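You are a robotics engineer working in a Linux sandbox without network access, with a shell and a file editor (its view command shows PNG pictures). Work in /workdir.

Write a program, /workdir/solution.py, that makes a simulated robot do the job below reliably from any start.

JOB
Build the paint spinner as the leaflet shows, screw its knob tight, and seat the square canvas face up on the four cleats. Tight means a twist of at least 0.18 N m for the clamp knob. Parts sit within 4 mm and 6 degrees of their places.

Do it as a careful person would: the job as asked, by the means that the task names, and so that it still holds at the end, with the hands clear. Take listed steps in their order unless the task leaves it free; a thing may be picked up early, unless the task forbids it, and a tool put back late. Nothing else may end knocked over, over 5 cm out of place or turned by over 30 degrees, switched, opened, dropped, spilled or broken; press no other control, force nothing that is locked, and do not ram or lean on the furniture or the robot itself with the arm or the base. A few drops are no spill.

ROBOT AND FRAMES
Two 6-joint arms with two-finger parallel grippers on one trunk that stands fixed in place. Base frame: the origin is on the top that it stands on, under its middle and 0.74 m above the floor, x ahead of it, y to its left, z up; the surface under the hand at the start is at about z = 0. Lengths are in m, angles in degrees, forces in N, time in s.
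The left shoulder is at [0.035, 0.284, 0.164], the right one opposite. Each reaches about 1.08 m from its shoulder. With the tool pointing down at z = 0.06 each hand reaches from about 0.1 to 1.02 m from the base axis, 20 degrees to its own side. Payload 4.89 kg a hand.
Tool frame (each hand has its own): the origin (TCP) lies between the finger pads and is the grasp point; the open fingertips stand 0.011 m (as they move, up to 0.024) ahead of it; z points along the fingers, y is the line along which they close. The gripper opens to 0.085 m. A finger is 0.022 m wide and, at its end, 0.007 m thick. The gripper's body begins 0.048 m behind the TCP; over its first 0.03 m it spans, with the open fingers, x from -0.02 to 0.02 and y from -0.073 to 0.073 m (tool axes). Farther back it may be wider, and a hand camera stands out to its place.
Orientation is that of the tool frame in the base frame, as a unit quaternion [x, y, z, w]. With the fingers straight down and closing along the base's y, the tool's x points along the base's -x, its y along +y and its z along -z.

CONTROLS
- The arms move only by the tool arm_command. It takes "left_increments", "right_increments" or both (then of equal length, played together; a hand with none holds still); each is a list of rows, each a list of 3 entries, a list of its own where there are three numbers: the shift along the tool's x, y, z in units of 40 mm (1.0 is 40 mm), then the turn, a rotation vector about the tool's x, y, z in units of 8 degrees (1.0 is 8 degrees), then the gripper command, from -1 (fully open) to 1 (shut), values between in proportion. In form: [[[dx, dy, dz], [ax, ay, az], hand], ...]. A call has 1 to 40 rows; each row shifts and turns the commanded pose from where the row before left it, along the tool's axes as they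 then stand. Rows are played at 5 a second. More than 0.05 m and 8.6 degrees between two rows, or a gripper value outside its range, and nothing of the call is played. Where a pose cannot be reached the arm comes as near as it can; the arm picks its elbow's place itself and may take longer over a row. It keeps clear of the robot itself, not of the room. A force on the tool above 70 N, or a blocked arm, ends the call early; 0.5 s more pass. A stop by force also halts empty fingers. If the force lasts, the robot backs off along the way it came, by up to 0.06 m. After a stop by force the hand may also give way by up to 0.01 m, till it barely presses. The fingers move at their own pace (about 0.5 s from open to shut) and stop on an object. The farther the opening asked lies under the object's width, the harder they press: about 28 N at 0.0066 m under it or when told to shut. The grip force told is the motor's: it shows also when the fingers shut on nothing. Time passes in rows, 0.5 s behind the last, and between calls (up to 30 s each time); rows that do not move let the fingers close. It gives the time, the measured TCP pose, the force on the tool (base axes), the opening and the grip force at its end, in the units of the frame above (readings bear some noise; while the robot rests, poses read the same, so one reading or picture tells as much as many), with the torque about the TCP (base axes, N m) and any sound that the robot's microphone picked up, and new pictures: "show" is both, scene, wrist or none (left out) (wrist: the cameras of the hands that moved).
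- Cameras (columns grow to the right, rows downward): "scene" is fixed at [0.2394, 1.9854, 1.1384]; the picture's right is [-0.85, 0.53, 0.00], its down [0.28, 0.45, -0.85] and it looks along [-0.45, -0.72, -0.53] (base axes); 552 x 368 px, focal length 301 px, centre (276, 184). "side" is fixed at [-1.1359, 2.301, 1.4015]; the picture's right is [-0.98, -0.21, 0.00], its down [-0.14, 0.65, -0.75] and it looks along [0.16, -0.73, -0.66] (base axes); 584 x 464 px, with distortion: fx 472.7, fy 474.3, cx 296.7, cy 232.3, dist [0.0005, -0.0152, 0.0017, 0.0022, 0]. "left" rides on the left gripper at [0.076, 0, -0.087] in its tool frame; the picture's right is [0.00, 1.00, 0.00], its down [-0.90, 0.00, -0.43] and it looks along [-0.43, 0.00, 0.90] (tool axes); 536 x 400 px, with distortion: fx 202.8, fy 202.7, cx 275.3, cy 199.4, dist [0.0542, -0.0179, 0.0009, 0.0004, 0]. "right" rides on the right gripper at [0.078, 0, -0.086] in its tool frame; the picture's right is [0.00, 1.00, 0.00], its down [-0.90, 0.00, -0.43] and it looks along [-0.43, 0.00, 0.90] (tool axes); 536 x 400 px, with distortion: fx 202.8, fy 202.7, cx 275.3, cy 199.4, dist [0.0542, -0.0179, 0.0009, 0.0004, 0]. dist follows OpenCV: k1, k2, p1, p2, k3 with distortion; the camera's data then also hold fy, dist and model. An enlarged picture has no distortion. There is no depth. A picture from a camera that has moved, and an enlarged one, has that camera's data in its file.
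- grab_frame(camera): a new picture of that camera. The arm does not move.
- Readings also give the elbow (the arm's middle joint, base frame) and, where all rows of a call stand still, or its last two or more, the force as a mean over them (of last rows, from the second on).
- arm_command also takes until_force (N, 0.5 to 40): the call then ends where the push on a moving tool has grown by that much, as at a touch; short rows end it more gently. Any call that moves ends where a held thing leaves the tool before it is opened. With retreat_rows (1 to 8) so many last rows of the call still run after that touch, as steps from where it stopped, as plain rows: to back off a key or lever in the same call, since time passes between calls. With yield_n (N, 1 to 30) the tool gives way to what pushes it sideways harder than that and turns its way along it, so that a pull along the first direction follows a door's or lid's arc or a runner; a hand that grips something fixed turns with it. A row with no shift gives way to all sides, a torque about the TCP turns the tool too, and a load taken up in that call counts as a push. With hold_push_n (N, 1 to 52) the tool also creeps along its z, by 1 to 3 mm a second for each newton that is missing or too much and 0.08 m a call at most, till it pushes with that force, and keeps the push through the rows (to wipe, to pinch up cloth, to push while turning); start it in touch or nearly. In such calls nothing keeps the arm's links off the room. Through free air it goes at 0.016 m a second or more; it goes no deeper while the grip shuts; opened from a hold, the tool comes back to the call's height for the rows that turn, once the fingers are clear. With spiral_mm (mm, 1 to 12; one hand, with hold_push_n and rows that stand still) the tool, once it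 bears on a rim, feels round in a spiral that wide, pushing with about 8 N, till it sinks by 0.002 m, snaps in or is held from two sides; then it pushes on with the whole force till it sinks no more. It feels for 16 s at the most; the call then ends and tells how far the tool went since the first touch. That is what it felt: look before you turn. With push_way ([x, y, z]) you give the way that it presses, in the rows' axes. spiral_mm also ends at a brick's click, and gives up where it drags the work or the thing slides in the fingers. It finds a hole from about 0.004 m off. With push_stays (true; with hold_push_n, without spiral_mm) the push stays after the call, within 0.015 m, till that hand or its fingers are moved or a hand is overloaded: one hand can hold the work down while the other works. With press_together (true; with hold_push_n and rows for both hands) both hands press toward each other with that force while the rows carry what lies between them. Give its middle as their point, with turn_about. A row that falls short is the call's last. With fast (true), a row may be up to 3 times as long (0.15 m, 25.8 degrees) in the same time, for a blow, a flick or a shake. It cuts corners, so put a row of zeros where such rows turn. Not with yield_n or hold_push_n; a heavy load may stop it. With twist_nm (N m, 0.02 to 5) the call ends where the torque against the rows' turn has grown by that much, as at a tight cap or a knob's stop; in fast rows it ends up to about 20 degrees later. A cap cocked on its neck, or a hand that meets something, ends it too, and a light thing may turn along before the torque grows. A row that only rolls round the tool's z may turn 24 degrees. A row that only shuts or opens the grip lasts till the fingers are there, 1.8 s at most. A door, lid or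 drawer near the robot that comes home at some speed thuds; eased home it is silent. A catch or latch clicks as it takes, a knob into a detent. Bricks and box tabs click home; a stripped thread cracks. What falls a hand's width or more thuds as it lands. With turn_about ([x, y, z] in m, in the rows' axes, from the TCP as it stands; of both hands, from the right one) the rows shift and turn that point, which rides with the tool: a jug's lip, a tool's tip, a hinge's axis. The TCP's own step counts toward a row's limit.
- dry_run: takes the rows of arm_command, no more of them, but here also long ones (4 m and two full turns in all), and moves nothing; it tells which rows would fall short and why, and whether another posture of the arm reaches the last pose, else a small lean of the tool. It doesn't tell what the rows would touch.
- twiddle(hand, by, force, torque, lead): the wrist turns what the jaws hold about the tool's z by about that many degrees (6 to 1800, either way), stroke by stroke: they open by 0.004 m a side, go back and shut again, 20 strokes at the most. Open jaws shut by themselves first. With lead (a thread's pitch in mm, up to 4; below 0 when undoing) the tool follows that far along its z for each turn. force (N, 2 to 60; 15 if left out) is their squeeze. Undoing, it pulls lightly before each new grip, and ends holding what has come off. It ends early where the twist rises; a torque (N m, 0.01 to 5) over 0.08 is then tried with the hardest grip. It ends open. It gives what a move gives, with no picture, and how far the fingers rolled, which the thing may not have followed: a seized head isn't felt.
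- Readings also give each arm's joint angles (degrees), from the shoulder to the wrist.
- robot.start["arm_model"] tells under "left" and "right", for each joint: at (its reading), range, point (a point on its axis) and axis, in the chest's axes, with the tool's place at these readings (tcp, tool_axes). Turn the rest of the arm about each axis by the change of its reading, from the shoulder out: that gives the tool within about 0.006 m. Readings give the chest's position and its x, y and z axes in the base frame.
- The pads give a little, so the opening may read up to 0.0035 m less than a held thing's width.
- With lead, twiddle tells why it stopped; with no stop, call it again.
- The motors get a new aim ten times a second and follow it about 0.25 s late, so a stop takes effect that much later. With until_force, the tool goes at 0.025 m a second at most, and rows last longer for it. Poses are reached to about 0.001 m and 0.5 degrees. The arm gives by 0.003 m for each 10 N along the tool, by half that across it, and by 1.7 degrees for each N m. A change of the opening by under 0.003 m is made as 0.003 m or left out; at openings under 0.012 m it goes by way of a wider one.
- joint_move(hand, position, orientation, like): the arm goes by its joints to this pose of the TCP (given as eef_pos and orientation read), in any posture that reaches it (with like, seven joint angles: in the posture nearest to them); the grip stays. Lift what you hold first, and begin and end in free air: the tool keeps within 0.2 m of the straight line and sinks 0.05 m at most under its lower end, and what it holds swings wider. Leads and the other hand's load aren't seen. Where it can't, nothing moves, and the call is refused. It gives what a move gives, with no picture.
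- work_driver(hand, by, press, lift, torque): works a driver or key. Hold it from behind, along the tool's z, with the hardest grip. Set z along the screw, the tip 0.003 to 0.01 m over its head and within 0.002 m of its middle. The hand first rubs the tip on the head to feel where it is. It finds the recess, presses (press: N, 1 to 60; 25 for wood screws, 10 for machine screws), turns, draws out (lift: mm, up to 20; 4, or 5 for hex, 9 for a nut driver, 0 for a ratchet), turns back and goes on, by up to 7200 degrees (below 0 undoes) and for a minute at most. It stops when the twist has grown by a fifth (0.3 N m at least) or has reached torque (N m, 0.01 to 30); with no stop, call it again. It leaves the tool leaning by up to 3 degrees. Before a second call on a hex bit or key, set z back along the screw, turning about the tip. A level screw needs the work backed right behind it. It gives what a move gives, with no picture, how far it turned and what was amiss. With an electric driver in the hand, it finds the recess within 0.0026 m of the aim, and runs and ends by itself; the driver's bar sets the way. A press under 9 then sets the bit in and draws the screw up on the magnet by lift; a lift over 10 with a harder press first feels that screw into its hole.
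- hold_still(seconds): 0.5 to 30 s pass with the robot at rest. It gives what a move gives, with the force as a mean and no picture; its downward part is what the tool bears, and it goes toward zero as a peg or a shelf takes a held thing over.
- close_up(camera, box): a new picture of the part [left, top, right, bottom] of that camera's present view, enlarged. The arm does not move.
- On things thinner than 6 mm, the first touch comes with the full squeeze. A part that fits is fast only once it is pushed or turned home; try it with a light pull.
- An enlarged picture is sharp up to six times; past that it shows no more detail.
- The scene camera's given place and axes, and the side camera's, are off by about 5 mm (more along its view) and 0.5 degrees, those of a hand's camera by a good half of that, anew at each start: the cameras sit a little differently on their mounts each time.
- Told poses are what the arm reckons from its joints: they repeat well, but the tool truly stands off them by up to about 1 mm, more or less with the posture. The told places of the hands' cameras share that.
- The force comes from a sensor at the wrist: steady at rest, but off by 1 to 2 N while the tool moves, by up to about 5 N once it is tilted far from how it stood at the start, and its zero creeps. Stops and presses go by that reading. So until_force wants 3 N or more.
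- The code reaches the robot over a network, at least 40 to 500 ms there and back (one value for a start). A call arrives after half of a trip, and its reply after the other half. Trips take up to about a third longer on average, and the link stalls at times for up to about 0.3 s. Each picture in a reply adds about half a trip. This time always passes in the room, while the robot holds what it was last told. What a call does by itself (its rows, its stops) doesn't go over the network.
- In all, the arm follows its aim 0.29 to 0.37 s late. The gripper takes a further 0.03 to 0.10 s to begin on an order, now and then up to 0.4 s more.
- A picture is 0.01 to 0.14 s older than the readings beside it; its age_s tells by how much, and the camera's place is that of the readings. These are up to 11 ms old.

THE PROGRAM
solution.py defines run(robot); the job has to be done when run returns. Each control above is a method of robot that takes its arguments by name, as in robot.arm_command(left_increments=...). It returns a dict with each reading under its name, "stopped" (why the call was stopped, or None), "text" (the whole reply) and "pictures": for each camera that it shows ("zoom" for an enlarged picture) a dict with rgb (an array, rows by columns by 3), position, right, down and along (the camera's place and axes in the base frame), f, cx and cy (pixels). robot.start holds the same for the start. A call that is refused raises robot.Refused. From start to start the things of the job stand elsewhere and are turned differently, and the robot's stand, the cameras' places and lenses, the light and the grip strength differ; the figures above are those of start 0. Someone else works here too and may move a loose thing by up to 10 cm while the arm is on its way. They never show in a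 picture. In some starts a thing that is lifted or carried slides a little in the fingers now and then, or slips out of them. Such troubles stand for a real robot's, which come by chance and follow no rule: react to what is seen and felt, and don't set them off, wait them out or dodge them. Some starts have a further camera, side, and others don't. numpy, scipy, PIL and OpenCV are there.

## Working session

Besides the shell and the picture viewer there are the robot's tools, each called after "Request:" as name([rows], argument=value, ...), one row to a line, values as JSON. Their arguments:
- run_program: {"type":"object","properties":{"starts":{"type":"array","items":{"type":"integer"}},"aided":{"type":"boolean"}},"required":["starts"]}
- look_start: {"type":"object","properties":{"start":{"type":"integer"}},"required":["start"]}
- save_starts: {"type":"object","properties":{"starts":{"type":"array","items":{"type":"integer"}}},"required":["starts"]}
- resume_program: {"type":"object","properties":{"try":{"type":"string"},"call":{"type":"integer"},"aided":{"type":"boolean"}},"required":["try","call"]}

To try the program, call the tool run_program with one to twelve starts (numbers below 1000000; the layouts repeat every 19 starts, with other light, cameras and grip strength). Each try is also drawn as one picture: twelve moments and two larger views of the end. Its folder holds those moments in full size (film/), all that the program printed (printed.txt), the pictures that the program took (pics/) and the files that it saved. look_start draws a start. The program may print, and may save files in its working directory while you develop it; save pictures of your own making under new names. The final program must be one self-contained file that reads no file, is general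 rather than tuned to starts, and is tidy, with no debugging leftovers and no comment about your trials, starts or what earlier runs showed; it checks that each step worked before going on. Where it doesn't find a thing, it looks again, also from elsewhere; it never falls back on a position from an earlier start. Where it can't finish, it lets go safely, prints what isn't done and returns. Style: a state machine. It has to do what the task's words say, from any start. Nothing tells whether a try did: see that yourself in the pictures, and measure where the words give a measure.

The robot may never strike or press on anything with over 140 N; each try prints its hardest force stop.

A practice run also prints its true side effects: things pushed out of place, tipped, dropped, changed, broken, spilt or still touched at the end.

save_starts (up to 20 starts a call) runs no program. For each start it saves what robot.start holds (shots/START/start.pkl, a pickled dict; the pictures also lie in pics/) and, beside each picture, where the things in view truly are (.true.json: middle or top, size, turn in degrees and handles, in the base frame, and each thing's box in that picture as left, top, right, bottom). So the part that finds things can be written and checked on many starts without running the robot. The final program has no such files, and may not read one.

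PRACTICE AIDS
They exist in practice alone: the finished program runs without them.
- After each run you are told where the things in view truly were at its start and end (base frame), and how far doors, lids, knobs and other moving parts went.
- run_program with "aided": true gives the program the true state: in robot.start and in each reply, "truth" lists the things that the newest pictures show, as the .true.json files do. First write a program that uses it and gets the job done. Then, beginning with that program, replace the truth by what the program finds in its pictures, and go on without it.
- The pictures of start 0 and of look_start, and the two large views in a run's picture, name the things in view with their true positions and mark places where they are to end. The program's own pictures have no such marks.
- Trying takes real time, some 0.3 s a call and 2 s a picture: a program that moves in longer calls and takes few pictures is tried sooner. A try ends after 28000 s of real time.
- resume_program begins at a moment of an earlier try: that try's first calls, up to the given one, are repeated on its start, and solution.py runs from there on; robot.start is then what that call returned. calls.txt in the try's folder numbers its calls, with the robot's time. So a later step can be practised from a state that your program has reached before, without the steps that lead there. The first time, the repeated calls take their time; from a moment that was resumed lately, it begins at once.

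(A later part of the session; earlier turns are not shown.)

```bash
cd /workdir && cat src/i_job.py
```

```text
# ------------------------------------------------------------------------------------------- the job

class Step:
    """One step of the leaflet, with its lengths given in millimetres."""

    def __init__(self, words, shape, height, entry=0.0, fall=0.0, yaw=0.0, out=0.0):
        self.words, self.shape = words, shape
        self.seat = upright((height * UP + out * heading(yaw)) * MM, yaw)   # in the spinner's frame
        self.entry = entry * MM     # how far above its seat the part first meets the spinner
        self.fall = fall * MM       # how far above its seat it is let go, where it must not be pressed


TIGHTENING = Step("screw the knob tight", KNOB, 82)
LEAFLET = [Step("slide the bearing onto the spindle", BEARING, 24, 32),
           Step("set the hub on the bearing", HUB, 34, 22),
           Step("lay the lower arm into the hub", LOWER_ARM, 66, 27.5),
           Step("lay the upper arm across it", UPPER_ARM, 66, 27.5, yaw=90),
           Step("put the washer on the stud", WASHER, 78, 15.5, fall=3.5),
           Step("start the knob on the stud", KNOB, 90.3, 3.2),
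           TIGHTENING,
           *[Step("put in a cleat", CLEAT, 67, 11, fall=2.5, yaw=yaw, out=ARM_HOLES[1]) for yaw in (0, 180, 90, 270)],
           Step("seat the canvas", CANVAS, 104.6, 10.5, yaw=45)]
KNOB_TORQUE = 0.3                   # N m, well over the 0.18 that count as tight
KNOB_TRAVEL = 10 * MM               # the fingers follow the knob down no farther than this
LIGHT_TOUCH = 1.3                   # N
CROSS_LOAD = (1.0, 1.0, 0.4)        # N; more tips the cross, which may throw the cleats out as it rocks back
SEAT_LEEWAY = 4 * MM                # a touch so near the reckoned height is taken for the seat
PIN_AIMS = ((0.5, 0), (1, 1), (1, -1))      # mm outward and along; a pin sticks most on its hole's inner rim
NUDGES = ((0, 0, 0), (0, 1, 0), (0, -1, 0), (1, 0, 0), (-1, 0, 0), (0, 0, 2), (0, 0, -2),    # mm, mm, degrees
          (1, 1, 0), (-1, 1, 0), (-1, -1, 0), (1, -1, 0))
MOST_TROUBLES = 12                  # at one step
MOST_FUMBLES = 3                    # in one grip, before the part is laid down and taken anew


class State(enum.Enum):
    START = enum.auto()
    CALIBRATE = enum.auto()
    SURVEY = enum.auto()
    DECIDE = enum.auto()
    PLAN = enum.auto()
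    APPROACH = enum.auto()
    GRASP = enum.auto()
    SET_ASIDE = enum.auto()
    CARRY = enum.auto()
    INSERT = enum.auto()
    CHECK = enum.auto()
    TIGHTEN = enum.auto()
    HOIST = enum.auto()
    AUDIT = enum.auto()
    RECOVER = enum.auto()
    FINISH = enum.auto()
    GIVE_UP = enum.auto()
    END = enum.auto()


class Job:
    """The state machine: each state is the method of its name, which gives the next state."""

    def __init__(self, robot):
        self.rig, self.scene = Rig(robot), Scene()
        self.pilot = Pilot(self.scene)
        self.lookout = Lookout(self.rig, self.scene, self.pilot)
        self.uncalibrated = list(self.rig.arms)
        self.views = []             # wide views that have not yet been searched for the parts
        self.done = set()           # the steps of the leaflet that have been seen to be done
        self.in_doubt = False       # whether the spinner may have changed since it was last seen
        self.troubles = collections.Counter()   # for each count of steps done
        self.fumbles = 0
        self.shunned = []           # the grasps that have been tried at this step
        self.moved = set()          # the parts that have been laid down elsewhere
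        self.detour = False         # whether the part must first be laid down in a freer place
        self.step = self.part = self.origin = self.arm = self.grasp_plan = self.pick = self.put = None

    def run(self):
        state = State.START
        while state is not State.END:
            try:
                state = getattr(self, state.name.lower())()
            except Trouble as trouble:
                print(f"{state.name}: {trouble}")
                state = State.RECOVER

    # What the states share

    @property
    def to_do(self):
        return [step for step in LEAFLET if step not in self.done]

    @property
    def shape(self):
        """The shape of the part that is due, or of the last one."""
        return (self.to_do + LEAFLET[-1:])[0].shape

    @property
    def open_steps(self):
        """The steps that this part can do; a cleat may take any free hole."""
        return [step for step in self.to_do if step.shape is self.shape and step is not TIGHTENING]

    @property
    def candidates(self):
        return [part for part in self.scene.known(*self.scene.seats) if part.shape is self.shape]

    @property
    def holding(self):
        return any(arm.load for arm in self.rig.arms)

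    @property
    def rise(self):
        return {CANVAS: 0.04, CLEAT: 0.032}.get(self.part.shape, 0.07)

    @property
    def watcher(self):
        """The hand whose camera guides the part; its own would see the canvas only edge on."""
        return self.arm.other if self.part.shape is CANVAS and not self.detour else self.arm

    def goals(self, steps):
        """The poses in which the part may be let go."""
        return [self.scene.spinner @ step.seat @ upright(step.fall * UP, yaw)
                for step in steps for yaw in range(0, 360, step.shape.symmetry or 15)]

    def spare_places(self, as_it_is):
        """Poses in which the part can be laid down, in its present attitude or in the one that suits it best."""
        part, axis = self.part, self.part.pose[:3, 2]
        if part.shape is CANVAS:
            attitudes = [place[:3, :3] for place in quarter_turns(RACK) if is_face_down(part.pose)]
        else:
            rest = turn(80 * unit(np.cross(UP, axis + (1e-6, 0, 0)))) @ UP if part.shape is CLEAT else UP
            attitudes = [swing(axis, axis if as_it_is else rest) @ part.pose[:3, :3]]
        return [shifted(place, 0.002 * UP) for attitude in attitudes for place in self.scene.spare_places(part, attitude)]

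    def canvas_routes(self):
        """The routes that bring the canvas over the spinner and the other hand to where it can watch."""
        for post in Planner(self.scene, self.part).watch_posts(self.put)[:4]:
            routes = self.pilot.routes_for_both(self.put.hover, post)
            if routes:
                return routes
        self.shunned.append((self.arm, self.put.there.tool))
        raise Trouble("there is no free way to the spinner for both hands")

    def let_go(self, opening):
        arm = self.arm
        arm.load = None
        arm.jaws(opening)
        canvas = self.part.shape is CANVAS
        out = arm.aim @ pose(-SIDEWAYS_EXIT * canvas * UP)
        arm.glide(out, out, shifted(out, (0.04 if canvas else 0.07) * UP), step=0.015)

    def verify(self, arm, part, step):
        """Looks whether the part sits as the step asks, and if so counts the step as done."""
        if self.lookout.is_seated(arm, part, step.seat):
            self.scene.build_in(part, step.seat)
            self.done.add(step)
        return step in self.done

    def strike_off(self, part):
        """Counts the part as not built in."""
        seat = self.scene.seats.pop(part, None)
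        self.done -= {step for step in LEAFLET if step.seat is seat}

    # The states

    def start(self):
        for arm in self.rig.arms:
            arm.glide(self.lookout.overhead(arm), step=0.04)
        return State.DECIDE

    def decide(self):
        if self.uncalibrated:
            return State.CALIBRATE
        if self.scene.lost:
            return State.SURVEY
        if self.holding and (self.detour or self.fumbles >= MOST_FUMBLES or self.part.shape is not self.shape):
            return State.SET_ASIDE
        if self.scene.buried and not self.holding:
            return self.fetch(self.scene.canvas)
        if self.in_doubt:
            return State.AUDIT
        if self.holding:
            return State.CARRY
        if not self.to_do:
            return State.FINISH
        if self.to_do[0] is TIGHTENING:
            return State.TIGHTEN
        return self.fetch(self.candidates[0]) if self.candidates else State.SURVEY

    @staticmethod
    def fetch(part):
        """A canvas that lies face up is too wide for one hand."""
        return State.HOIST if part.shape is CANVAS and is_face_up(part.pose) else State.PLAN

    def calibrate(self):
        scene = self.scene
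        self.views = self.lookout.sweep(LOOKOUTS + FURTHER_LOOKOUTS * bool(self.troubles))
        scene.find_board(self.views)
        scene.find(self.views, [scene.foot, scene.canvas])
        if scene.foot.pose is None:
            raise Trouble("the foot was not found")
        self.pilot.choose_parks(self.rig.arms)
        while self.uncalibrated:
            self.lookout.calibrate(self.uncalibrated[0])
            self.uncalibrated.pop(0)
        scene.find_board(self.views)
        return State.SURVEY

    def survey(self):
        scene, held = self.scene, [arm.load for arm in self.rig.arms]
        self.in_doubt |= scene.lost
        views, self.views = self.views or self.lookout.sweep(LOOKOUTS), []
        if not scene.take_stock(views, held):
            self.in_doubt |= not scene.take_stock(views + self.lookout.sweep(FURTHER_LOOKOUTS), held)
        scene.lost = False
        if self.open_steps and not self.candidates or scene.canvas.pose is None:
            raise Trouble("not found: " + ", ".join(part.name for part in scene.parts if part.pose is None))
        return State.DECIDE

    def plan(self):
        scene = self.scene
        if self.shape is HUB:
            scene.place_spinner(upright(scene.spinner[:3, 3], scene.freest_yaw()))
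        for way, dearest in (("direct", 6), ("direct", 11), ("aside", 20), ("direct", np.inf), ("pinch", np.inf)):
            for self.part in sorted(self.candidates, key=lambda part: tilt_of(part.pose) > 45):
                if way == "aside" and self.part in self.moved:
                    continue
                self.detour = way != "direct"
                goals = self.spare_places(as_it_is=way == "pinch") if self.detour else self.goals(self.open_steps)
                choice = pinches(self.part) if way == "pinch" else grasps(self.part)
                plan = Planner(scene, self.part, self.shunned).transfer(choice, goals, self.rise, dearest)
                if plan:
                    self.grasp_plan, self.pick, self.put = plan
                    self.arm = self.pick.there.arm
                    self.shunned.append((self.arm, self.pick.there.tool))
                    return State.APPROACH
        self.part.pose = None
        raise Trouble(f"there is no way to take hold of the {self.part.name}")

    def approach(self):
        arm, pick = self.arm, self.pick
        if self.watcher is not arm:
            self.lookout.locate(self.lookout.overlook(Planner(self.scene, self.part).watch_posts(self.put)))
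        arm.jaws(pick.opening)
        if not self.pilot.go(pick.hover, (pick.there, self.put.hover, self.put.there)):
            self.pilot.travel(pick.hover, pick.there)
        if not self.lookout.inspect(arm, self.part):
            raise Trouble(f"the {self.part.name} is not where it was")
        if not is_near(pick.there.tool, self.part.pose @ self.grasp_plan.tool, 0.004, 7):
            self.shunned.pop()
            raise Trouble(f"the {self.part.name} lies otherwise than it seemed to")
        if self.watcher is not arm:
            with arm.as_if_holding(self.part, inverse(self.grasp_plan.tool)):
                self.canvas_routes()
        return State.GRASP

    def grasp(self):
        arm, part, pick = self.arm, self.part, self.pick
        there = part.pose @ self.grasp_plan.tool
        hover = shifted(there, pick.hover.tool[:3, 3] - pick.there.tool[:3, 3])
        arm.settle(hover)
        if arm.move(there, step=0.004, until_force=5) and norm(arm.tool[:3, 3] - there[:3, 3]) > 0.002:
            arm.glide(hover, step=0.015)
            raise Trouble(f"the fingers met something on their way to the {part.name}")
        arm.jaws(0.0)
        if abs(arm.width + 0.001 - self.grasp_plan.width) > self.grasp_plan.leeway:
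            arm.jaws(pick.opening)
            arm.glide(hover, step=0.015)
            raise Trouble(f"the fingers did not close on the {part.name} as they should")
        arm.load, arm.grip, self.fumbles = part, inverse(arm.tool) @ part.pose, 0
        self.origin = part.pose
        if arm.move(shifted(there, 0.014 * UP), hover, step=0.005, until_force=12):
            arm.move(there, step=0.005, until_force=12)
            arm.load = None
            arm.jaws(pick.opening)
            arm.glide(hover, step=0.015)
            raise Trouble(f"the {part.name} is caught on something")
        return State.DECIDE

    def set_aside(self):
        arm, part, planner = self.arm, self.part, Planner(self.scene, self.part)
        choices = [self.spare_places(as_it_is) for as_it_is in (self.grasp_plan.leeway > 0.003, True)]
        for goals in filter(None, choices + [[shifted(self.origin, 0.002 * UP)]]):
            put = planner.put(arm, arm.grip, arm.width, goals, self.rise)
            if put and self.pilot.go(put.hover, [put.there]):
                if part.shape is CANVAS and not self.feel_in(shifted(put.there.tool, 0.017 * UP)):
                    arm.glide(put.hover.tool, step=0.015)
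                    break
                arm.move(shifted(arm.aim, (put.there.tool[2, 3] - 0.006 - arm.aim[2, 3]) * UP), step=0.003, until_force=4)
                self.let_go(put.opening)
                part.pose = self.scene.resting(part.shape, part.pose[:3, :3], part.middle)
                if part.shape is CANVAS:
                    part.pose = edge_up(part.pose)
                else:
                    self.moved.add(part)
                return State.RECOVER
        raise Trouble(f"there is no place to lay the {part.name} down")

    def carry(self):
        arm, planner = self.arm, Planner(self.scene, self.part, self.shunned)
        if self.watcher is arm:
            self.lookout.gauge(arm, arm)
        self.put = planner.put(arm, arm.grip, arm.width, self.goals(self.open_steps), self.rise)
        if not self.put:
            return State.SET_ASIDE
        if self.watcher is arm:
            self.pilot.travel(self.put.hover, self.put.there)
        else:
            self.pilot.follow(self.canvas_routes())
        return State.INSERT

    def insert(self):
        scene, arm, part, before = self.scene, self.arm, self.part, self.scene.spinner
        self.lookout.locate(self.watcher)
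        if scene.covered and is_near(before, scene.spinner, 0.003, 3):
            scene.place_spinner(before)     # what was measured with the whole cross in view is more exact
        self.lookout.gauge(arm, self.watcher)
        step = self.step = min(self.open_steps, key=lambda step: norm((scene.spinner @ step.seat - part.pose)[:2, 3]))
        goal = most_like(part.shape, self.goals([step])[0], part.pose)
        if angle_between(part.pose[:3, 2], UP) > 8:
            raise Trouble(f"the {part.name} has turned in the fingers")
        if part.shape is CLEAT:
            aside = (scene.spinner @ step.seat)[:3, :2] @ PIN_AIMS[self.fumbles % len(PIN_AIMS)] * MM
            goal = shifted(self.lookout.find_hole(arm, goal), aside)
        there = goal @ inverse(arm.grip)
        arm.settle(shifted(there, (step.entry - step.fall + 0.003) * UP))
        self.in_doubt = True
        if not {CLEAT: self.pin_in, CANVAS: self.lay_on}.get(part.shape, self.feel_in)(there):
            self.in_doubt = part.shape is CANVAS
            arm.glide(shifted(arm.aim, step.entry * UP), step=0.002)
            arm.glide(shifted(there, self.rise * UP), step=0.015)
            raise Trouble(f"the {part.name} did not go onto its seat")
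        self.let_go(self.put.opening)
        return State.CHECK

    def feel_in(self, home):
        """Lowers the held part till it bears, nudging it where it catches; tells whether the tool got home."""
        arm, goal = self.arm, home @ self.arm.grip
        frame = upright(goal[:3, 3], yaw_of(goal))
        for x, y, spin in NUDGES:
            there = frame @ upright((x * MM, y * MM, 0), spin) @ inverse(frame) @ home
            level = shifted(there, UP * (arm.aim[2, 3] - there[2, 3]))
            arm.move(level)
            arm.move(there, step=0.002, until_force=9, yield_n=1.5)
            if arm.tool[2, 3] - there[2, 3] < 0.0015:
                return True
        return False

    @staticmethod
    def ease_down(arm, height):
        """Lowers the tool bit by bit to this height, or till it touches; gives the force in free air."""
        forces = [arm.feel(arm.aim)] * 3
        for _ in range(round((arm.tool[2, 3] - height) / MM)):
            forces.append(arm.feel(shifted(arm.aim, -MM * UP)))
            if (forces[-1] - np.mean(forces[-5:-2], axis=0))[2] > LIGHT_TOUCH:
                break
        return np.mean(forces[2:6], axis=0)

    def pin_in(self, there):
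        """Lowers a cleat into its hole and takes its load off the cross; tells whether it went in."""
        arm = self.arm
        free = self.ease_down(arm, there[2, 3])
        if arm.tool[2, 3] - there[2, 3] > 0.002:
            return False
        for _ in range(2):
            load = arm.force - free
            relief = np.sign(load) * (np.r_[np.abs(load[:2]), load[2]] > CROSS_LOAD)
            if relief.any():
                arm.feel(shifted(arm.aim, MM * relief))
        return True

    def lay_on(self, there):
        """Lowers the canvas till the cleats bear it; tells whether that is on their shoulders."""
        self.ease_down(self.arm, there[2, 3] - SEAT_LEEWAY)
        return self.arm.tool[2, 3] - there[2, 3] < SEAT_LEEWAY

    def check(self):
        if self.part.shape is not CANVAS:
            self.lookout.locate(self.watcher)
        if not self.verify(self.watcher, self.part, self.step):
            raise Trouble(f"the {self.part.name} does not sit in its place")
        self.shunned = []
        self.in_doubt = self.shape is CANVAS    # the cleats are counted over before and after it goes on
        return State.DECIDE

    def tighten(self):
        scene = self.scene
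        for worker, helper in Planner(scene, None).stations()[:6]:
            for reach in (worker, helper):
                reach.there.arm.jaws(reach.opening)
            if self.pilot.follow(self.pilot.routes_for_both(worker.hover, helper.hover)):
                break
        else:
            raise Trouble("there is no room for both hands at the spinner")
        arm, before = worker.there.arm, scene.spinner
        self.lookout.locate(arm)
        change = scene.spinner @ inverse(before)
        self.in_doubt = True
        try:
            arm.other.settle(change @ helper.hover.tool)
            if arm.other.move(change @ helper.there.tool, step=0.004, until_force=4):
                raise Trouble("the hand that is to hold the cross met something")
            arm.other.jaws(0.028)
            arm.settle(change @ worker.there.tool)
            tight = self.screw(arm)
        finally:
            for reach in (worker, helper):
                hand = reach.there.arm
                hand.jaws(reach.opening)
                hand.glide(shifted(hand.aim, reach.hover.tool[:3, 3] - reach.there.tool[:3, 3]), step=0.015)
        self.lookout.locate(arm)
        if not (tight and self.verify(arm, scene.knob, TIGHTENING)):
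            raise Trouble("the knob is not screwed down tight")
        self.in_doubt = False
        return State.DECIDE

    def screw(self, arm):
        """Turns the knob down, stroke by stroke; tells whether the twist rose to the torque wanted."""
        lowest = arm.tool[2, 3] - KNOB_TRAVEL
        for _ in range(5):
            angle = float(np.clip(360 * (arm.tool[2, 3] - lowest) / (THREAD_PITCH * MM), 30, 1800))
            reply = self.rig.call("twiddle", hand=arm.name, by=angle, lead=THREAD_PITCH, torque=KNOB_TORQUE)
            arm.aim, arm.opening = arm.tool, arm.width
            if "torque asked for" in (reply["stopped"] or ""):
                return True
        return False

    def hoist(self):
        """Takes a canvas that lies face up between both hands: off the spinner if it is on it, and else onto the cleats."""
        scene, canvas, planner = self.scene, self.scene.canvas, Planner(self.scene, self.scene.canvas)
        for arm in self.rig.arms:
            arm.jaws(0.0)
        goals = scene.spare_places(canvas, np.eye(3), 15) if scene.buried else self.goals(self.open_steps)
        for pair, waypoints in itertools.islice(planner.hoists(goals), 12):
            hovers = planner.pair_postures(pair, pair.aim @ CLASP_HOVER, CLASP_OPEN)
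            if self.pilot.follow(self.pilot.routes_for_both(*hovers)):
                break
        else:
            canvas.pose = None
            raise Trouble("there is no room for both hands at the canvas")
        grip = inverse(pair.aim) @ canvas.pose
        if not (self.lookout.inspect_fallen_canvas(self.rig.arms) and is_near(pair.aim @ grip, canvas.pose, 0.005, 4)):
            raise Trouble("the canvas lies otherwise than it seemed to")
        there, canvas.pose, self.in_doubt = canvas.pose @ inverse(grip), None, True
        pair.aim = pair.aim @ CLASP_HOVER
        try:
            self.carry_between(pair, there, waypoints)
        finally:
            pair.spread_to(CLASP_OPEN)
            pair.glide(pair.aim @ CLASP_HOVER, step=0.015)
        return State.RECOVER

    def carry_between(self, pair, there, waypoints):
        """Comes down beside the canvas, clasps it, and carries it along the waypoints till it bears at the last."""
        pair.glide(there @ pose(-0.03 * UP), step=0.015)
        if pair.move(there, step=0.004, until_force=5):
            raise Trouble("the fingers met something beside the canvas")
        pair.spread_to(CLASP_SHUT)
        for waypoint in waypoints[:-1]:
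            if pair.squeeze < 4:
                raise Trouble("the canvas is not held between the hands")
            pair.glide(waypoint, waypoint, waypoint)
        self.ease_down(pair, waypoints[-1][2, 3] - SEAT_LEEWAY)

    def audit(self):
        """Looks the spinner over, for the part that is due and for the cleats."""
        scene, shape = self.scene, CLEAT if self.shape is CANVAS else self.shape
        arm = self.lookout.overlook(Planner(scene, None).overlooks[self.troubles[len(self.done)]::3])
        if shape is CLEAT:
            self.count_over(arm, CANVAS)
            if scene.canvas.pose is None:
                return State.SURVEY
        self.lookout.locate(arm, *[Thing(shape, scene.spinner @ step.seat) for step in self.to_do if step.shape is shape])
        if scene.covered:
            for cleat in self.lookout.missing_cleats():
                self.strike_off(cleat)
                cleat.pose = None
            if self.to_do:
                self.strike_off(scene.canvas)
        else:
            self.count_over(arm, shape)
        self.in_doubt = False
        return State.DECIDE

    def count_over(self, arm, shape):
        """Forgets which parts of this shape are built in, and finds it out anew."""
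        scene = self.scene
        steps = [step for step in LEAFLET if step.shape is shape and step is not TIGHTENING]
        seats = [(scene.spinner @ step.seat)[:3, 3] for step in steps]
        parts = [part for part in scene.parts if part.shape is shape and part is not arm.other.load
                 and (part.pose is None or cdist([part.pose[:3, 3]], seats).min() < 0.035)]
        for part in parts:
            self.strike_off(part)
            part.pose = None
        for step in steps:
            unplaced = [part for part in parts if part.pose is None]
            if unplaced:
                self.verify(arm, unplaced[0], step)

    def recover(self):
        self.troubles[len(self.done)] += 1
        self.fumbles += 1
        if self.troubles[len(self.done)] > MOST_TROUBLES:
            return State.GIVE_UP
        if self.holding:
            self.rig.call("hold_still", seconds=1.0)
            if self.arm.width < 0.004:
                self.arm.load = self.part.pose = None
                self.in_doubt = True
        if self.arm:
            self.pilot.make_way(self.arm.other, Posture.of(self.arm).spheres, 0.04)
        return State.DECIDE

    def finish(self):
        for arm in self.rig.arms:
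            self.pilot.park(arm)
        print("The spinner is built, its knob is tight and the canvas is seated.")
        return State.END

    def give_up(self):
        with contextlib.suppress(Trouble):
            if self.holding:
                self.set_aside()
        with contextlib.suppress(Trouble):
            if self.holding:
                self.arm.move(shifted(self.arm.aim, -self.arm.aim[2, 3] * UP), step=0.005, until_force=4)
                self.let_go(self.arm.width + 0.01)
        for arm in self.rig.arms:
            with contextlib.suppress(Trouble):
                self.pilot.park(arm)
        print("Not done:", "; ".join(step.words for step in self.to_do))
        return State.END


def run(robot):
    Job(robot).run()
```

```bash
cd /workdir && cat src/a_head.py src/b_arm.py
```

```text
"""Builds the paint spinner of the leaflet, tightens its knob and seats the canvas on the cleats.

Poses are 4 x 4 matrices in the base frame, lengths are in metres, angles in degrees.  A part's own
frame has its origin in the middle of its underside and z pointing up, as it sits in the spinner.
"""
import collections
import contextlib
import enum
import functools
import itertools
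from typing import NamedTuple

import cv2
import numpy as np
from scipy.optimize import least_squares
from scipy.spatial import ConvexHull
from scipy.spatial.distance import cdist
from scipy.spatial.transform import Rotation

MM = 0.001
UP = np.array([0.0, 0.0, 1.0])


class Trouble(Exception):
    """A step did not work out."""


class Dropped(Trouble):
    """The held part has left the fingers."""


# ---------------------------------------------------------------------------------------- geometry

def first(items):
    return items[0]


def unit(v):
    v = np.asarray(v, float)
    return v / np.maximum(np.linalg.norm(v, axis=-1, keepdims=True), 1e-12)


def norm(v):
    return float(np.linalg.norm(v))


def pose(position=(0, 0, 0), rotation=np.eye(3)):
    result = np.eye(4)
    result[:3, :3], result[:3, 3] = rotation, position
    return result


def inverse(t):
    return pose(-t[:3, :3].T @ t[:3, 3], t[:3, :3].T)


def apply(t, points):
    return np.asarray(points, float) @ t[:3, :3].T + t[:3, 3]


def shifted(t, by):
    return pose(t[:3, 3] + by, t[:3, :3])


def turn(vector):
    """The rotation matrix of a rotation vector given in degrees."""
    return cv2.Rodrigues(np.radians(np.asarray(vector, float)))[0]


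def turn_vector(rotation):
    return Rotation.from_matrix(rotation).as_rotvec(degrees=True)


def heading(azimuth):
    return np.array([np.cos(np.radians(azimuth)), np.sin(np.radians(azimuth)), 0.0])


def azimuth_of(v):
    return float(np.degrees(np.arctan2(v[1], v[0])))


def angle_between(a, b):
    return float(np.degrees(np.arccos(np.clip(unit(a) @ unit(b), -1, 1))))


def swing(a, b):
    """The shortest rotation that takes direction a to direction b."""
    axis = np.cross(a, b)
    return turn(unit(axis if norm(axis) > 1e-9 else (1, 0, 0)) * angle_between(a, b))


def is_near(a, b, distance, angle):
    change = inverse(a) @ b
    return norm(change[:3, 3]) < distance and norm(turn_vector(change[:3, :3])) < angle


def divide(waypoints, step):
    """The poses that lead straight from waypoint to waypoint, in steps of this length and 8 degrees at most."""
    poses = []
    for last, goal in zip(waypoints, waypoints[1:]):
        shift, spin = goal[:3, 3] - last[:3, 3], turn_vector(last[:3, :3].T @ goal[:3, :3])
        count = max(1, int(np.ceil(max(norm(shift) / step, norm(spin) / 8) - 1e-6)))
        poses += [pose(last[:3, 3] + shift * k, last[:3, :3] @ turn(spin * k)) for k in np.arange(1, count + 1) / count]
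    return poses


def wrap(angle, period=360.0):
    return (angle + period / 2) % period - period / 2


def upright(position, yaw=0.0):
    return pose(position, turn((0, 0, yaw)))


def quarter_turns(t):
    return [t @ upright((0, 0, 0), yaw) for yaw in range(0, 360, 90)]


def tilt_of(t):
    return angle_between(t[:3, 2], UP)


def is_face_up(t):
    return tilt_of(t) < 55


def is_face_down(t):
    return tilt_of(t) > 125


def yaw_of(t):
    return azimuth_of(t[:3, 0])


def tool_down(yaw=0.0, pitch=0.0):
    """Fingers down, the camera looking toward `yaw`; `pitch` swings the fingertips that way too."""
    return turn((0, 0, yaw)) @ turn((0, -pitch, 0)) @ np.diag([-1.0, 1.0, -1.0])


# -------------------------------------------------------------------------------------------- arms

FULL_OPENING = 0.085
JOINTS = (0, 1, 3, 4, 5, 6)         # of the seven that are told, the third does not move


def fingertip_reach(opening):
    """How far the fingertips stand ahead of the TCP; they swing forward as they close."""
    return float(np.interp(opening, (0, 0.015, 0.03, 0.045, 0.06, 0.072, 0.085),
                           (0.024, 0.0243, 0.0237, 0.022, 0.0192, 0.016, 0.0112)))


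class Kinematics:
    """Closed-form model of one six-joint arm, with its lengths taken from the robot's arm model."""

    def __init__(self, model, chest):
        points, axes = np.array(model["point"]) + chest, np.array(model["axis"])
        across = axes[1]
        self.side = -np.sign(axes[0][2])
        self.base = points[0]
        self.upper = norm(np.cross(points[3] - points[1], across))
        self.fore = norm(np.cross(points[4] - points[3], across))
        self.offset = abs((points[5] - points[0]) @ across)
        self.wrist = abs((points[6] - points[5]) @ axes[5])
        self.hand = abs((np.array(model["tcp"]) + chest - points[5]) @ axes[6])
        self.limits = np.array(model["range"])[list(JOINTS)]

    def _plane(self, swivel):
        ahead = heading(-self.side * swivel)
        return ahead, self.side * np.array([ahead[1], -ahead[0], 0.0])

    def _chain(self, q):
        ahead, inward = self._plane(q[0])
        lift, bend, pitch, roll = np.radians([q[1], q[1] + q[2], q[1] + q[2] - q[3], q[4]])
        elbow = self.base + self.upper * (np.cos(lift) * UP + np.sin(lift) * ahead)
        wrist = elbow + self.fore * (np.cos(bend) * UP + np.sin(bend) * ahead)
        link = np.cos(pitch) * ahead - np.sin(pitch) * UP
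        along = np.cos(roll) * inward - np.sin(roll) * (np.cos(pitch) * UP + np.sin(pitch) * ahead)
        return inward, elbow, wrist, link, along

    def forward(self, q):
        inward, _, wrist, link, along = self._chain(q)
        x = turn(-self.side * q[5] * along) @ -link
        position = wrist + self.offset * inward + self.wrist * link + self.hand * along
        return pose(position, np.column_stack([x, np.cross(along, x), along]))

    def solve(self, tool, branch=1, margin=4.0):
        """Joint angles with the elbow up and the fifth joint of the sign `branch`, or None."""
        along = tool[:3, 2]
        centre = tool[:3, 3] - self.hand * along - self.base
        radius = norm(centre[:2])
        if radius < self.offset + 0.03:
            return None
        swivel = wrap(-self.side * azimuth_of(centre) - np.degrees(np.arcsin(self.offset / radius)))
        ahead, inward = self._plane(swivel)
        pitch = np.arctan2(-branch * along @ ahead, -branch * along[2])
        link = np.cos(pitch) * ahead - np.sin(pitch) * UP
        wrist = centre - self.wrist * link
        out, up = wrist @ ahead, wrist[2]
        cosine = (out ** 2 + up ** 2 - self.upper ** 2 - self.fore ** 2) / (2 * self.upper * self.fore)
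        if abs(cosine) > 0.985:
            return None
        bend = np.arccos(cosine)
        lift = np.arctan2(out, up) - np.arctan2(self.fore * np.sin(bend), self.upper + self.fore * cosine)
        roll = branch * np.arccos(np.clip(along @ inward, -1, 1))
        last = -self.side * np.arctan2(link @ tool[:3, 1], -link @ tool[:3, 0])
        q = np.r_[swivel, np.degrees([lift, bend, lift + bend - pitch, roll, last])]
        q[3] = self.limits[3, 0] + (q[3] - self.limits[3, 0]) % 360
        within = np.all(q > self.limits[:, 0] + margin) and np.all(q < self.limits[:, 1] - margin)
        return q if within else None

    def spheres(self, q):
        """The links as rows of (x, y, z, radius): those up to the elbow, and those beyond it."""
        inward, elbow, wrist, link, along = self._chain(q)
        second = wrist + self.offset * inward
        third = second + self.wrist * link

        def rods(*ends):
            return np.vstack([np.c_[np.linspace(a, b, n), np.full(n, r)] for a, b, n, r in ends])

        inner = rods((self.base * (1, 1, 0), self.base + 0.02 * UP, 5, 0.068),
                     (self.base, self.base + 0.16 * inward, 5, 0.064),
                     (self.base + 0.138 * inward, elbow + 0.138 * inward, 11, 0.054),
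                     (elbow, elbow + 0.16 * inward, 4, 0.064))
        outer = rods((elbow, wrist, 11, 0.045), (wrist - 0.02 * inward, second, 5, 0.043),
                     (second - 0.025 * link, third, 4, 0.043), (third - 0.025 * along, third + 0.14 * along, 6, 0.043))
        return inner, outer


class Arm:
    """One arm: its readings, the pose that it was last told, and its basic moves."""

    def __init__(self, rig, name):
        self.rig, self.name = rig, name
        start = rig.robot.start
        self.model = Kinematics(start["arm_model"][name], np.array(start["chest position"]))
        self.aim = self.tool
        self.opening = self.width
        self.load = None            # the part in the fingers
        self.grip = None            # its pose in the tool frame
        self.camera = Camera(self, start["pictures"][name])

    def _reading(self, key):
        return self.rig.readings[f"{self.name}_{key}"]

    @property
    def tool(self):
        return pose(self._reading("eef_pos"), Rotation.from_quat(self._reading("orientation")).as_matrix())

    @property
    def joints(self):
        return np.array(self._reading("joint angles"))[list(JOINTS)]

    @property
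    def branch(self):
        return 1 if self.joints[4] >= 0 else -1

    @property
    def force(self):
        return np.array(self.rig.readings.get(f"{self.name}_mean force", self._reading("contact_force")))

    @property
    def width(self):
        return self._reading("width")

    @property
    def other(self):
        return next(arm for arm in self.rig.arms if arm is not self)

    def rows(self, poses):
        jaws = float(np.clip(1 - 2 * self.opening / FULL_OPENING, -1, 1))
        steps = [inverse(a) @ b for a, b in zip([self.aim] + poses, poses)]
        return [[(s[:3, 3] / 0.04).tolist(), (turn_vector(s[:3, :3]) / 8).tolist(), jaws] for s in steps]

    def move(self, *waypoints, step=0.03, **options):
        """Goes straight from waypoint to waypoint; tells whether something stopped the tool."""
        return self.rig.play({self: divide([self.aim, *waypoints], step)}, **options)

    def glide(self, *waypoints, step=0.03):
        """A move through free air, which nothing should stop."""
        if self.move(*waypoints, step=step):
            raise Trouble(f"the {self.name} arm was stopped on its way")
        self._rein_in(0.001, 0.5)

    def _rein_in(self, slack, angle_slack):
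        """Keeps the reckoned aim within the given slack of where the tool is read to be."""
        shift = self.tool[:3, 3] - self.aim[:3, 3]
        spin = turn_vector(self.tool[:3, :3] @ self.aim[:3, :3].T)
        shift, spin = shift * (np.abs(shift) > slack), spin * (np.abs(spin) > angle_slack)
        shift, spin = shift - 0.3 * slack * np.sign(shift), spin - 0.3 * angle_slack * np.sign(spin)
        self.aim = pose(self.aim[:3, 3] + shift, turn(spin) @ self.aim[:3, :3])
        return bool(shift.any() or spin.any())

    def settle(self, goal, step=0.015):
        """Goes to a pose in free air as exactly as the arm's steps allow."""
        for _ in range(3):
            if self.move(goal, goal, goal, step=step):
                raise Trouble(f"the {self.name} arm was stopped on its way")
            if not self._rein_in(0.00065, 0.4):
                break

    def swing_to(self, tool, joints):
        """Goes by the joints, as it must where the wrist passes through its straight posture."""
        reply = self.rig.call("joint_move", hand=self.name, position=tool[:3, 3].tolist(),
                              orientation=Rotation.from_matrix(tool[:3, :3]).as_quat().tolist(),
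                              like=np.insert(joints, 2, 0.0).tolist())
        self.aim = self.tool
        self.check_load()
        if reply["stopped"]:
            raise Trouble(f"the {self.name} arm was stopped on its way")

    def jaws(self, opening):
        self.opening = opening
        self.move(self.aim)

    def feel(self, goal):
        """Takes one small step and gives the force that bears on the tool once it rests."""
        self.move(*[goal] * 5)
        return self.force

    @contextlib.contextmanager
    def as_if_holding(self, part, grip):
        self.load, self.grip = part, grip
        try:
            yield
        finally:
            self.load = None

    def check_load(self):
        if self.load is not None and self.width < 0.004:
            raise Dropped(f"the {self.load.name} slipped out of the fingers")


class Rig:
    """The robot with its newest readings."""

    def __init__(self, robot):
        self.robot = robot
        self.readings = robot.start
        self.left, self.right = self.arms = [Arm(self, "left"), Arm(self, "right")]

    def call(self, control, **arguments):
        try:
            reply = getattr(self.robot, control)(**arguments)
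        except self.robot.Refused as refusal:
            raise Trouble(f"{control} was refused: {refusal}") from None
        if "left_eef_pos" in reply:
            self.readings = reply
            for arm in self.arms:
                if arm.load:
                    arm.load.pose = arm.tool @ arm.grip
        return reply

    def play(self, paths, **options):
        """Moves each arm through its poses, both in step; tells whether something stopped them."""
        for start in range(0, max(map(len, paths.values())), 40):
            chunks = {arm: path[start:start + 40] for arm, path in paths.items()}
            rows = {f"{arm.name}_increments": arm.rows(chunk) for arm, chunk in chunks.items()}
            reply = self.call("arm_command", **rows, **options)
            short = "out of reach" in reply["text"]
            for arm, chunk in chunks.items():
                arm.aim = arm.tool if reply["stopped"] or short or "yield_n" in options else chunk[-1]
                arm.check_load()
            if short:
                raise Trouble("a pose is out of reach")
            if reply["stopped"]:
                return True
        return False


class Pair:
    """Both hands, shut and with their cameras outward, moved like one tool midway between their fingertips."""

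    HAND = pose(rotation=turn((0, -10, 0))) @ pose((0.011, 0, -fingertip_reach(0)))    # as seen from its fingertips' inner edge

    def __init__(self, arms, aim, spread):
        self.sides = dict(zip(arms, np.copysign(1, aim[1, 1]) * np.array([1, -1])))
        self.rig, self.aim, self.spread = arms[0].rig, aim, spread

    def hands(self, tool, spread):
        return {arm: tool @ upright((0, side * spread / 2, 0), 90 * side) @ self.HAND for arm, side in self.sides.items()}

    @property
    def tool(self):
        return shifted(self.aim, np.mean([(arm.tool - arm.aim)[:3, 3] for arm in self.sides], axis=0))

    @property
    def squeeze(self):
        return sum(side * arm.force for arm, side in self.sides.items()) @ self.aim[:3, 1] / 2

    def _play(self, tools, spreads, **options):
        hands = [self.hands(tool, spread) for tool, spread in zip(tools, spreads)]
        try:
            return self.rig.play({arm: [hand[arm] for hand in hands] for arm in self.sides}, **options)
        finally:
            tips = [arm.aim @ inverse(self.HAND) @ upright((0, 0, 0), -90 * side) for arm, side in self.sides.items()]
            across = tips[1][:3, 3] - tips[0][:3, 3]
            self.aim, self.spread = shifted(tips[0], across / 2), norm(across)

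    def spread_to(self, spread):
        self._play([self.aim] * 12, np.linspace(self.spread, spread, 12))

    def move(self, *waypoints, step, **options):
        tools = divide([self.aim, *waypoints], step)
        return self._play(tools, [self.spread] * len(tools), **options)

    def glide(self, *waypoints, step=0.008):
        if self.move(*waypoints, step=step):
            raise Trouble("the arms were stopped on their way")

    def feel(self, goal):
        self.glide(*[goal] * 5)
        return sum(arm.force for arm in self.sides)
```

```bash
cd /workdir && cat src/f_scene.py
```

```text
# ------------------------------------------------------------------------------------ finding things

RINGS, ARMS = (BEARING, WASHER, KNOB), (LOWER_ARM, UPPER_ARM)
LIKELY = 0.38                       # the least merit of a sighting
STRAY_CANVAS = (                    # its orientation and the height of its middle: flat, and else on an edge
    [(turn((0, 0, yaw)), height) for yaw in range(0, 90, 6) for height in (0.025, 0.11)],
    [(turn((0, 0, yaw)) @ turn((tilt, 0, 0)), 0.015 + 0.07 * np.sin(np.radians(tilt)))
     for yaw in range(0, 360, 10) for tilt in (25, 45, 68, 90)])


def level_grid(xs, ys, cell, z):
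    x, y = np.meshgrid(np.arange(*xs, cell), np.arange(*ys, cell))
    return np.dstack([x, y, np.full_like(x, z)])


def ring_hints(view):
    """Places where a disc of about the size of the bearing, washer and knob has a hole."""
    cell, height = 1.25 * MM, 0.018
    rows, columns = view.rgb.shape[:2]
    seen = view.on_level([(0, 0), (columns, 0), (0, rows), (columns, rows)], height)
    low, high = np.maximum(seen.min(0), view.eye - 0.4), np.minimum(seen.max(0), view.eye + 0.4)
    grid = level_grid((low[0], high[0]), (low[1], high[1]), cell, height)
    level = cv2.remap(view.rgb, np.float32(view.project(grid)), None, cv2.INTER_LINEAR, borderMode=cv2.BORDER_REPLICATE)
    runs = edge_directions(*contrast(level, 1.0))
    u, v = np.meshgrid(*[np.arange(-18, 19)] * 2)
    score = 1.0
    for radius, spread in ((16.3, 1.8), (5.5, 2.2)):
        band = np.exp(-((np.hypot(u, v) * cell / MM - radius) / spread) ** 2)
        kernel = band / band.sum() * np.exp(2j * np.arctan2(v, u))
        match = cv2.filter2D(runs[..., 0], -1, kernel.real) + cv2.filter2D(runs[..., 1], -1, kernel.imag)
        score = score * np.maximum(match, 0) ** (2 / 3 if radius > 10 else 1 / 3)
    peaks = (score == cv2.dilate(score, np.ones((21, 21)))) & (score > 0.2)
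    return [(place, 0.0) for place in grid[peaks][np.argsort(-score[peaks])[:6]]]


def blob_hints(view, shape, mask):
    """Places and headings of the patches of a mask that are big enough to be this shape."""
    count, labels, stats, _ = cv2.connectedComponentsWithStats(cv2.morphologyEx(mask, cv2.MORPH_OPEN, np.ones((3, 3))))
    hints = []
    for label in np.flatnonzero(stats[1:, cv2.CC_STAT_AREA] > 60) + 1:
        places = view.on_level(np.argwhere(labels == label)[:, ::-1], 0.03 if shape.height > 0.03 else 0.018)
        area = len(places) * view.pixel_size(places.mean(0)) ** 2
        if 0.2 < area / min(4 * shape.radius * shape.height, 2.5 * shape.radius ** 2):
            middle, sides, angle = cv2.minAreaRect(np.float32(places[:, :2]))
            hints.append((np.r_[middle, places[0, 2]], angle + 90 * (sides[0] < sides[1])))
    return hints


def bright_strips(view):
    """A mask of what is white, narrow, and brighter than what lies beside it."""
    blue = cv2.GaussianBlur(np.float32(view.rgb[..., 2]), (0, 0), 1)
    size = int(0.045 / view.pixel_size(view.on_level(view.centre, 0)))
    strips = (blue > 1.17 * cv2.morphologyEx(blue, cv2.MORPH_OPEN, np.ones((size, size)))) & (view.hsv[..., 2] > 0.6)
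    return strips * view.mask("white")


def ways_to_lie(shape, yaw, uneven):
    """Lists of the orientations in which a part can rest, the likeliest list first."""
    def around(tilt, spins=(0,), step=10):
        return [turn((0, 0, a)) @ turn((0, tilt, 0)) @ turn((0, 0, b)) for a in range(0, 360, step) for b in spins]

    def along(*rolls):
        return [turn((0, 0, yaw + d)) @ turn((roll, 0, 0)) for roll in rolls for d in np.arange(-3, 3.1, 0.75)]

    standing = [turn((0, 0, a)) for a in np.arange(0, shape.symmetry or 1, 7.5)]
    if shape is CLEAT:
        return [standing + around(80)] + [around(62) + around(98)] * uneven
    if shape is HUB:
        return [standing, around(60, (0, 30, 60)), around(90, (0, 30, 60)) + around(140, (0, 45))]
    if shape in ARMS:
        return [along(0), along(-90, 90)]
    if shape is CANVAS:
        return [along(90)]
    return [standing] + [around(16, step=45) + around(27, step=30)] * (uneven and shape is not FOOT)


def edge_up(place):
    """Of the four poses that the square canvas may be given, the one whose y points up most."""
    return max(quarter_turns(place), key=lambda turned: turned[2, 1])


def right_way_round(views, place, screens):
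    """The pose of the canvas, turned over unless its frame shows at the back and not at the face."""
    def frame_shows(side):
        slants = {view: angle_between(view.eye - side[:3, 3], -side[:3, 2]) for view in views
                  if view.inside(view.project(side[:3, 3]))}
        facing = [view for view in sorted(slants, key=slants.get)[:2] if slants[view] < 82]
        return Fit(facing, FRAME, side, (0.001, 0.001, 0.001, 0, 0, 0), screens).share if facing else 0.3

    return edge_up(max(place, place @ TURNED_OVER, key=frame_shows))


class Scene:
    """What is known of the things on the table."""

    def __init__(self):
        self.board, self.leaflets, self.room = (Thing(shape) for shape in (BOARD, LEAFLETS, ROOM))
        self.mast = Thing(MAST, np.eye(4))
        self.parts = [Thing(shape) for shape in (FOOT, BEARING, HUB, LOWER_ARM, UPPER_ARM, WASHER, KNOB,
                                                 CLEAT, CLEAT, CLEAT, CLEAT, CANVAS)]
        self.foot, self.bearing, self.hub, self.lower, self.upper, self.washer, self.knob = self.parts[:7]
        self.cleats, self.canvas = self.parts[7:11], self.parts[11]
        self.spinner = None         # under the middle of the foot, with x along the lower arm
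        self.lost = False           # whether the spinner has to be looked for anew
        self.strays = []            # cleats seen on the table while the canvas hides which ones are built in
        self.parks = {}             # for each arm, the postures in which it can wait
        self.seats = {self.foot: np.eye(4)}     # the parts that are built in, with their poses in the spinner

    @property
    def top(self):
        """The middle of the spinner at the height of its cleats."""
        return self.spinner[:3, 3] + 0.1 * UP

    @property
    def covered(self):
        """Whether the canvas is over the spinner."""
        return self.canvas.pose is not None and norm((self.canvas.pose - self.spinner)[:2, 3]) < 0.035

    @property
    def buried(self):
        """Whether the canvas lies on the spinner without being seated."""
        canvas = self.canvas
        return (canvas in self.known(*self.seats) and (is_face_up(canvas.pose) or is_face_down(canvas.pose))
                and canvas.corners[:, 2].max() > 0.075 and norm(canvas.middle - self.top) < 0.2)

    def find_board(self, views):
        grid = level_grid((0.0, 0.8), (-0.8, 0.8), 2.5 * MM, BOARD_SIZE[2])
        wood = np.uint8(sum(sample(view.mask("wood"), view.project(grid)) for view in views) > 0)
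        wood = cv2.morphologyEx(cv2.morphologyEx(wood, cv2.MORPH_CLOSE, np.ones((3, 3))), cv2.MORPH_OPEN, np.ones((9, 9)))
        best = (0, None)
        for yaw in np.arange(-20, 20.1, 1.0):
            outline = apply(upright((0, 0, 0), yaw), BOARD.solids[0].corners)[:, :2] / (2.5 * MM) + 200
            kernel = cv2.fillConvexPoly(np.zeros((401, 401), np.float32), cv2.convexHull(np.int32(outline.round())), 1)
            cover = cv2.filter2D(np.float32(wood), -1, kernel / kernel.sum(), borderType=cv2.BORDER_CONSTANT)
            if cover.max() > best[0]:
                best = cover.max(), upright(grid[cover > cover.max() - 0.002].mean(0) * (1, 1, 0), yaw)
        if best[0] < 0.6:
            raise Trouble("the board was not found")
        fit = Fit(views, BOARD, best[1], (0.02, 0.02, 0, 0, 0, 3), reach=12 * MM)
        self.board.pose = self.leaflets.pose = fit.pose
        self.room.pose = upright(fit.pose[:3, 3])

    def off_board(self, points):
        """How far each point lies outside the board's outline; it is negative inside."""
        return (np.abs(apply(inverse(self.board.pose), points)[..., :2]) - BOARD_SIZE[:2] / 2).max(-1)

    def off_foot(self, points):
        """How far each point lies outside the foot's rim; it is negative inside."""
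        middle = (np.inf, 0) if self.foot.pose is None else self.foot.pose[:2, 3]
        return np.linalg.norm(points[..., :2] - middle, axis=-1) - 0.0675

    def resting(self, shape, rotation, middle):
        """The pose of a part with its middle over this point, let down onto the table, the board or the foot."""
        place = pose(middle - rotation @ shape.middle, rotation)
        corners = apply(place, shape.corners)
        ground = BOARD_SIZE[2] * (self.off_board(corners) < 0)
        if shape is not FOOT:
            ground += np.interp(self.off_foot(corners), (-0.0375, 0), (0.019, 0.007), right=0)
        if shape is WASHER and norm((apply(self.board.pose, WASHER_STAND) - middle)[:2]) < 0.012:
            ground = WASHER_STAND[2]
        return shifted(place, UP * (ground - corners[:, 2]).max())

    def is_over_table(self, point):
        return self.room.distance([(*point[:2], -0.04)])[0] < 0

    def open_to_view(self, view, point, screens):
        """Whether the point lies over the table, well within the view, and behind nothing."""
        return (view.inside(view.project(point), 12) and self.is_over_table(point)
                and not any(screen.hides([point], view.eye, -2 * MM)[0] for screen in screens)
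                and not self.leaflets.hides([view.on_level(view.project(point), 0.0)], view.eye)[0])

    def examine(self, view, shape, place, yaw, reach, screens=()):
        """How well the shape, resting near this place, explains the view, and its pose there."""
        best, doubt = (0.0, None), 0.55 if shape in ARMS else 0.92
        uneven = bool(abs(self.off_board(place)) < 0.022 or self.off_foot(place) < 0.02)
        for rank, rotations in enumerate(ways_to_lie(shape, yaw, uneven)):
            if best[0] > (0.9 if shape in RINGS else 0.62):
                break
            guesses = []
            for rotation in rotations:
                height = apply(self.resting(shape, rotation, place), shape.middle)[2]
                guesses.append(self.resting(shape, rotation, view.on_level(view.project(place), height)))
            for guess in search(view, shape, guesses, reach, screens, keep=3):
                loose = 1.0 if tilt_of(guess) > 1 and shape is not CANVAS else 0.1
                fit = Fit([view], shape, guess, (0.003, 0.003, 0.002 * loose, 4 * loose, 4 * loose, 6), screens)
                best = max(best, (doubt ** rank * merit(view, shape, fit, screens), fit.pose), key=first)
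        return best

    def sightings(self, view, shape):
        """The merits and poses of whatever looks like this shape in a wide view."""
        if shape in RINGS:
            hints = view.rings
        else:
            hints = blob_hints(view, shape, bright_strips(view) if shape is LOWER_ARM else view.mask(shape.colour))
        screens = [part for part in self.known() if part is self.canvas or part in self.seats]
        reach = 0.006 if shape in RINGS else 0.6 * shape.radius
        found = [self.examine(view, shape, place, yaw, reach, screens) for place, yaw in hints
                 if self.open_to_view(view, place, screens)]
        return [sighting for sighting in found if sighting[0] > LIKELY]

    def find_canvas(self, views):
        """Looks for the canvas in its rack, and failing that wherever it may have fallen."""
        guess = self.board.pose @ RACK
        best = (LIKELY, None)
        for view in views:
            if view.inside(view.project(apply(guess, CANVAS.middle))):
                fit = Fit([view], CANVAS, search(view, CANVAS, [guess], 0.04)[0], (0.003, 0.003, 0.001, 1, 2, 2))
                best = max(best, (merit(view, CANVAS, fit), fit.pose), key=first)
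        self.canvas.pose = self.find_stray_canvas(views) if best[1] is None else best[1]

    def find_stray_canvas(self, views):
        """The pose of the canvas lying, leaning or standing anywhere on the table, or None."""
        screens, leeway, best = self.known(self.canvas), (0.01, 0.01, 0.02, 8, 8, 5), (0.5, None)
        for ways in STRAY_CANVAS:
            found = []
            for view, column, row in itertools.product(views, (0.15, 0.38, 0.62, 0.85), (0.2, 0.5, 0.8)):
                pixel = np.array([column, row]) * view.rgb.shape[1::-1]
                guesses = [pose(view.on_level(pixel, height) - way @ CANVAS.middle, way) for way, height in ways]
                for guess in search(view, CANVAS, guesses, 0.07, screens, keep=2):
                    fit = Fit([view], CANVAS, guess, leeway, screens, reach=9 * MM)
                    found.append((merit(view, CANVAS, fit, screens), fit.pose))
            for value, place in sorted(found, key=first)[-8:]:
                seeing = [view for view in views if view.inside(view.project(apply(place, CANVAS.corners))).any()]
                if seeing and self.is_over_table(apply(place, CANVAS.middle)):
                    fit = Fit(seeing, CANVAS, place, leeway, screens, reach=6 * MM)
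                    best = max(best, (min(fit.share, value), fit.pose), key=first)
            if best[0] > 0.65:
                break
        return None if best[1] is None else right_way_round(views, best[1], screens)

    def find(self, views, wanted):
        """Gives the wanted parts the poses at which the views show them best, or None."""
        for part in wanted:
            part.pose = None
        if self.canvas in wanted:
            self.find_canvas(views)
        ranked = []
        for shape in {part.shape for part in wanted} - {CANVAS}:
            found = [(value, Thing(shape, place)) for view in views for value, place in self.sightings(view, shape)]
            for value, thing in found:
                agreeing = [v for v, other in found if other is not thing and norm(other.middle - thing.middle) < 0.012]
                ranked.append((value + 0.5 * max(agreeing + [0.7 * value]), thing))
        for value, thing in sorted(ranked, key=lambda pair: -pair[0]):
            taken = any(part.distance([thing.middle])[0] < 0.004 for part in self.known() + [Thing(BUSHES, self.board.pose)])
            waiting = [part for part in wanted if part.shape is thing.shape and part.pose is None]
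            if waiting and not taken and (thing.shape not in RINGS or value > 0.9):
                waiting[0].pose = thing.pose

    def take_stock(self, views, held):
        """Looks for the spinner, if it is lost, and for all loose parts; tells whether all were found."""
        if self.lost:
            for part in self.seats:
                part.pose = None
            self.find(views, [self.foot])
            self.lost = self.foot.pose is None
            if not self.lost:
                self.spinner = upright(self.foot.pose[:3, 3], yaw_of(self.spinner))
            self.place_spinner(self.spinner)
        self.find(views, [part for part in self.parts if part not in self.seats and part not in held])
        self.strays = [Thing(CLEAT, place) for view in views if self.buried for _, place in self.sightings(view, CLEAT)]
        return len(self.known()) == len(self.parts) and not self.lost

    def spare_places(self, part, attitude, choice=1):
        """Poses in which the part, in this attitude, can be laid down at so many of the board's freest spots."""
        spots = apply(self.board.pose, level_grid((-0.11, 0.06), (-0.34, 0.35), 0.02, 0.03).reshape(-1, 3))
        pegs = [apply(self.board.pose, solid.corners) for solid in BOARD.solids[1:]]
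        others = np.vstack(pegs + [apply(thing.pose, thing.shape.skin) for thing in self.known(part) + self.strays])[:, :2]
        room = np.minimum(cdist(spots[:, :2], others).min(1), 0.12)
        spots = spots[np.argsort(0.1 * np.hypot(spots[:, 0] - 0.33, spots[:, 1]) - room)[:3 * choice:3]]
        places = [self.resting(part.shape, turn((0, 0, yaw)) @ attitude, spot) for spot in spots for yaw in range(0, 360, 20)]
        return [place for place in places if cdist(apply(place, part.shape.skin)[:, :2], others).min() > 0.01]

    def known(self, *but):
        return [part for part in self.parts if part.pose is not None and part not in but]

    def obstacles(self, *but):
        fixtures = (self.room, self.mast, self.board, self.leaflets)
        return [thing for thing in fixtures if thing.pose is not None] + self.known(*but)

    def freest_yaw(self):
        """How to turn the cross so that it hangs least over the parts that are still to be fetched."""
        def crowding(yaw, parts):
            ends = np.array([self.spinner[:3, 3] + r * heading(yaw) for r in (-0.12, -0.08, 0.08, 0.12)])
            return sum(np.exp(-cdist(ends[:, :2], apply(part.pose, part.shape.skin)[:, :2]).min() / 0.025) for part in parts)

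        earlier = (self.hub, self.lower, *self.seats)
        return min(range(0, 180, 5), key=lambda yaw: abs(wrap(yaw - 45, 90)) / 2000 + crowding(yaw, self.known(*earlier))
                   + crowding(yaw + 90, self.known(self.upper, *earlier)))

    def build_in(self, part, seat):
        self.seats[part], part.pose = seat, self.spinner @ seat

    def place_spinner(self, place):
        self.spinner = place
        for part, seat in self.seats.items():
            part.pose = place @ seat
```

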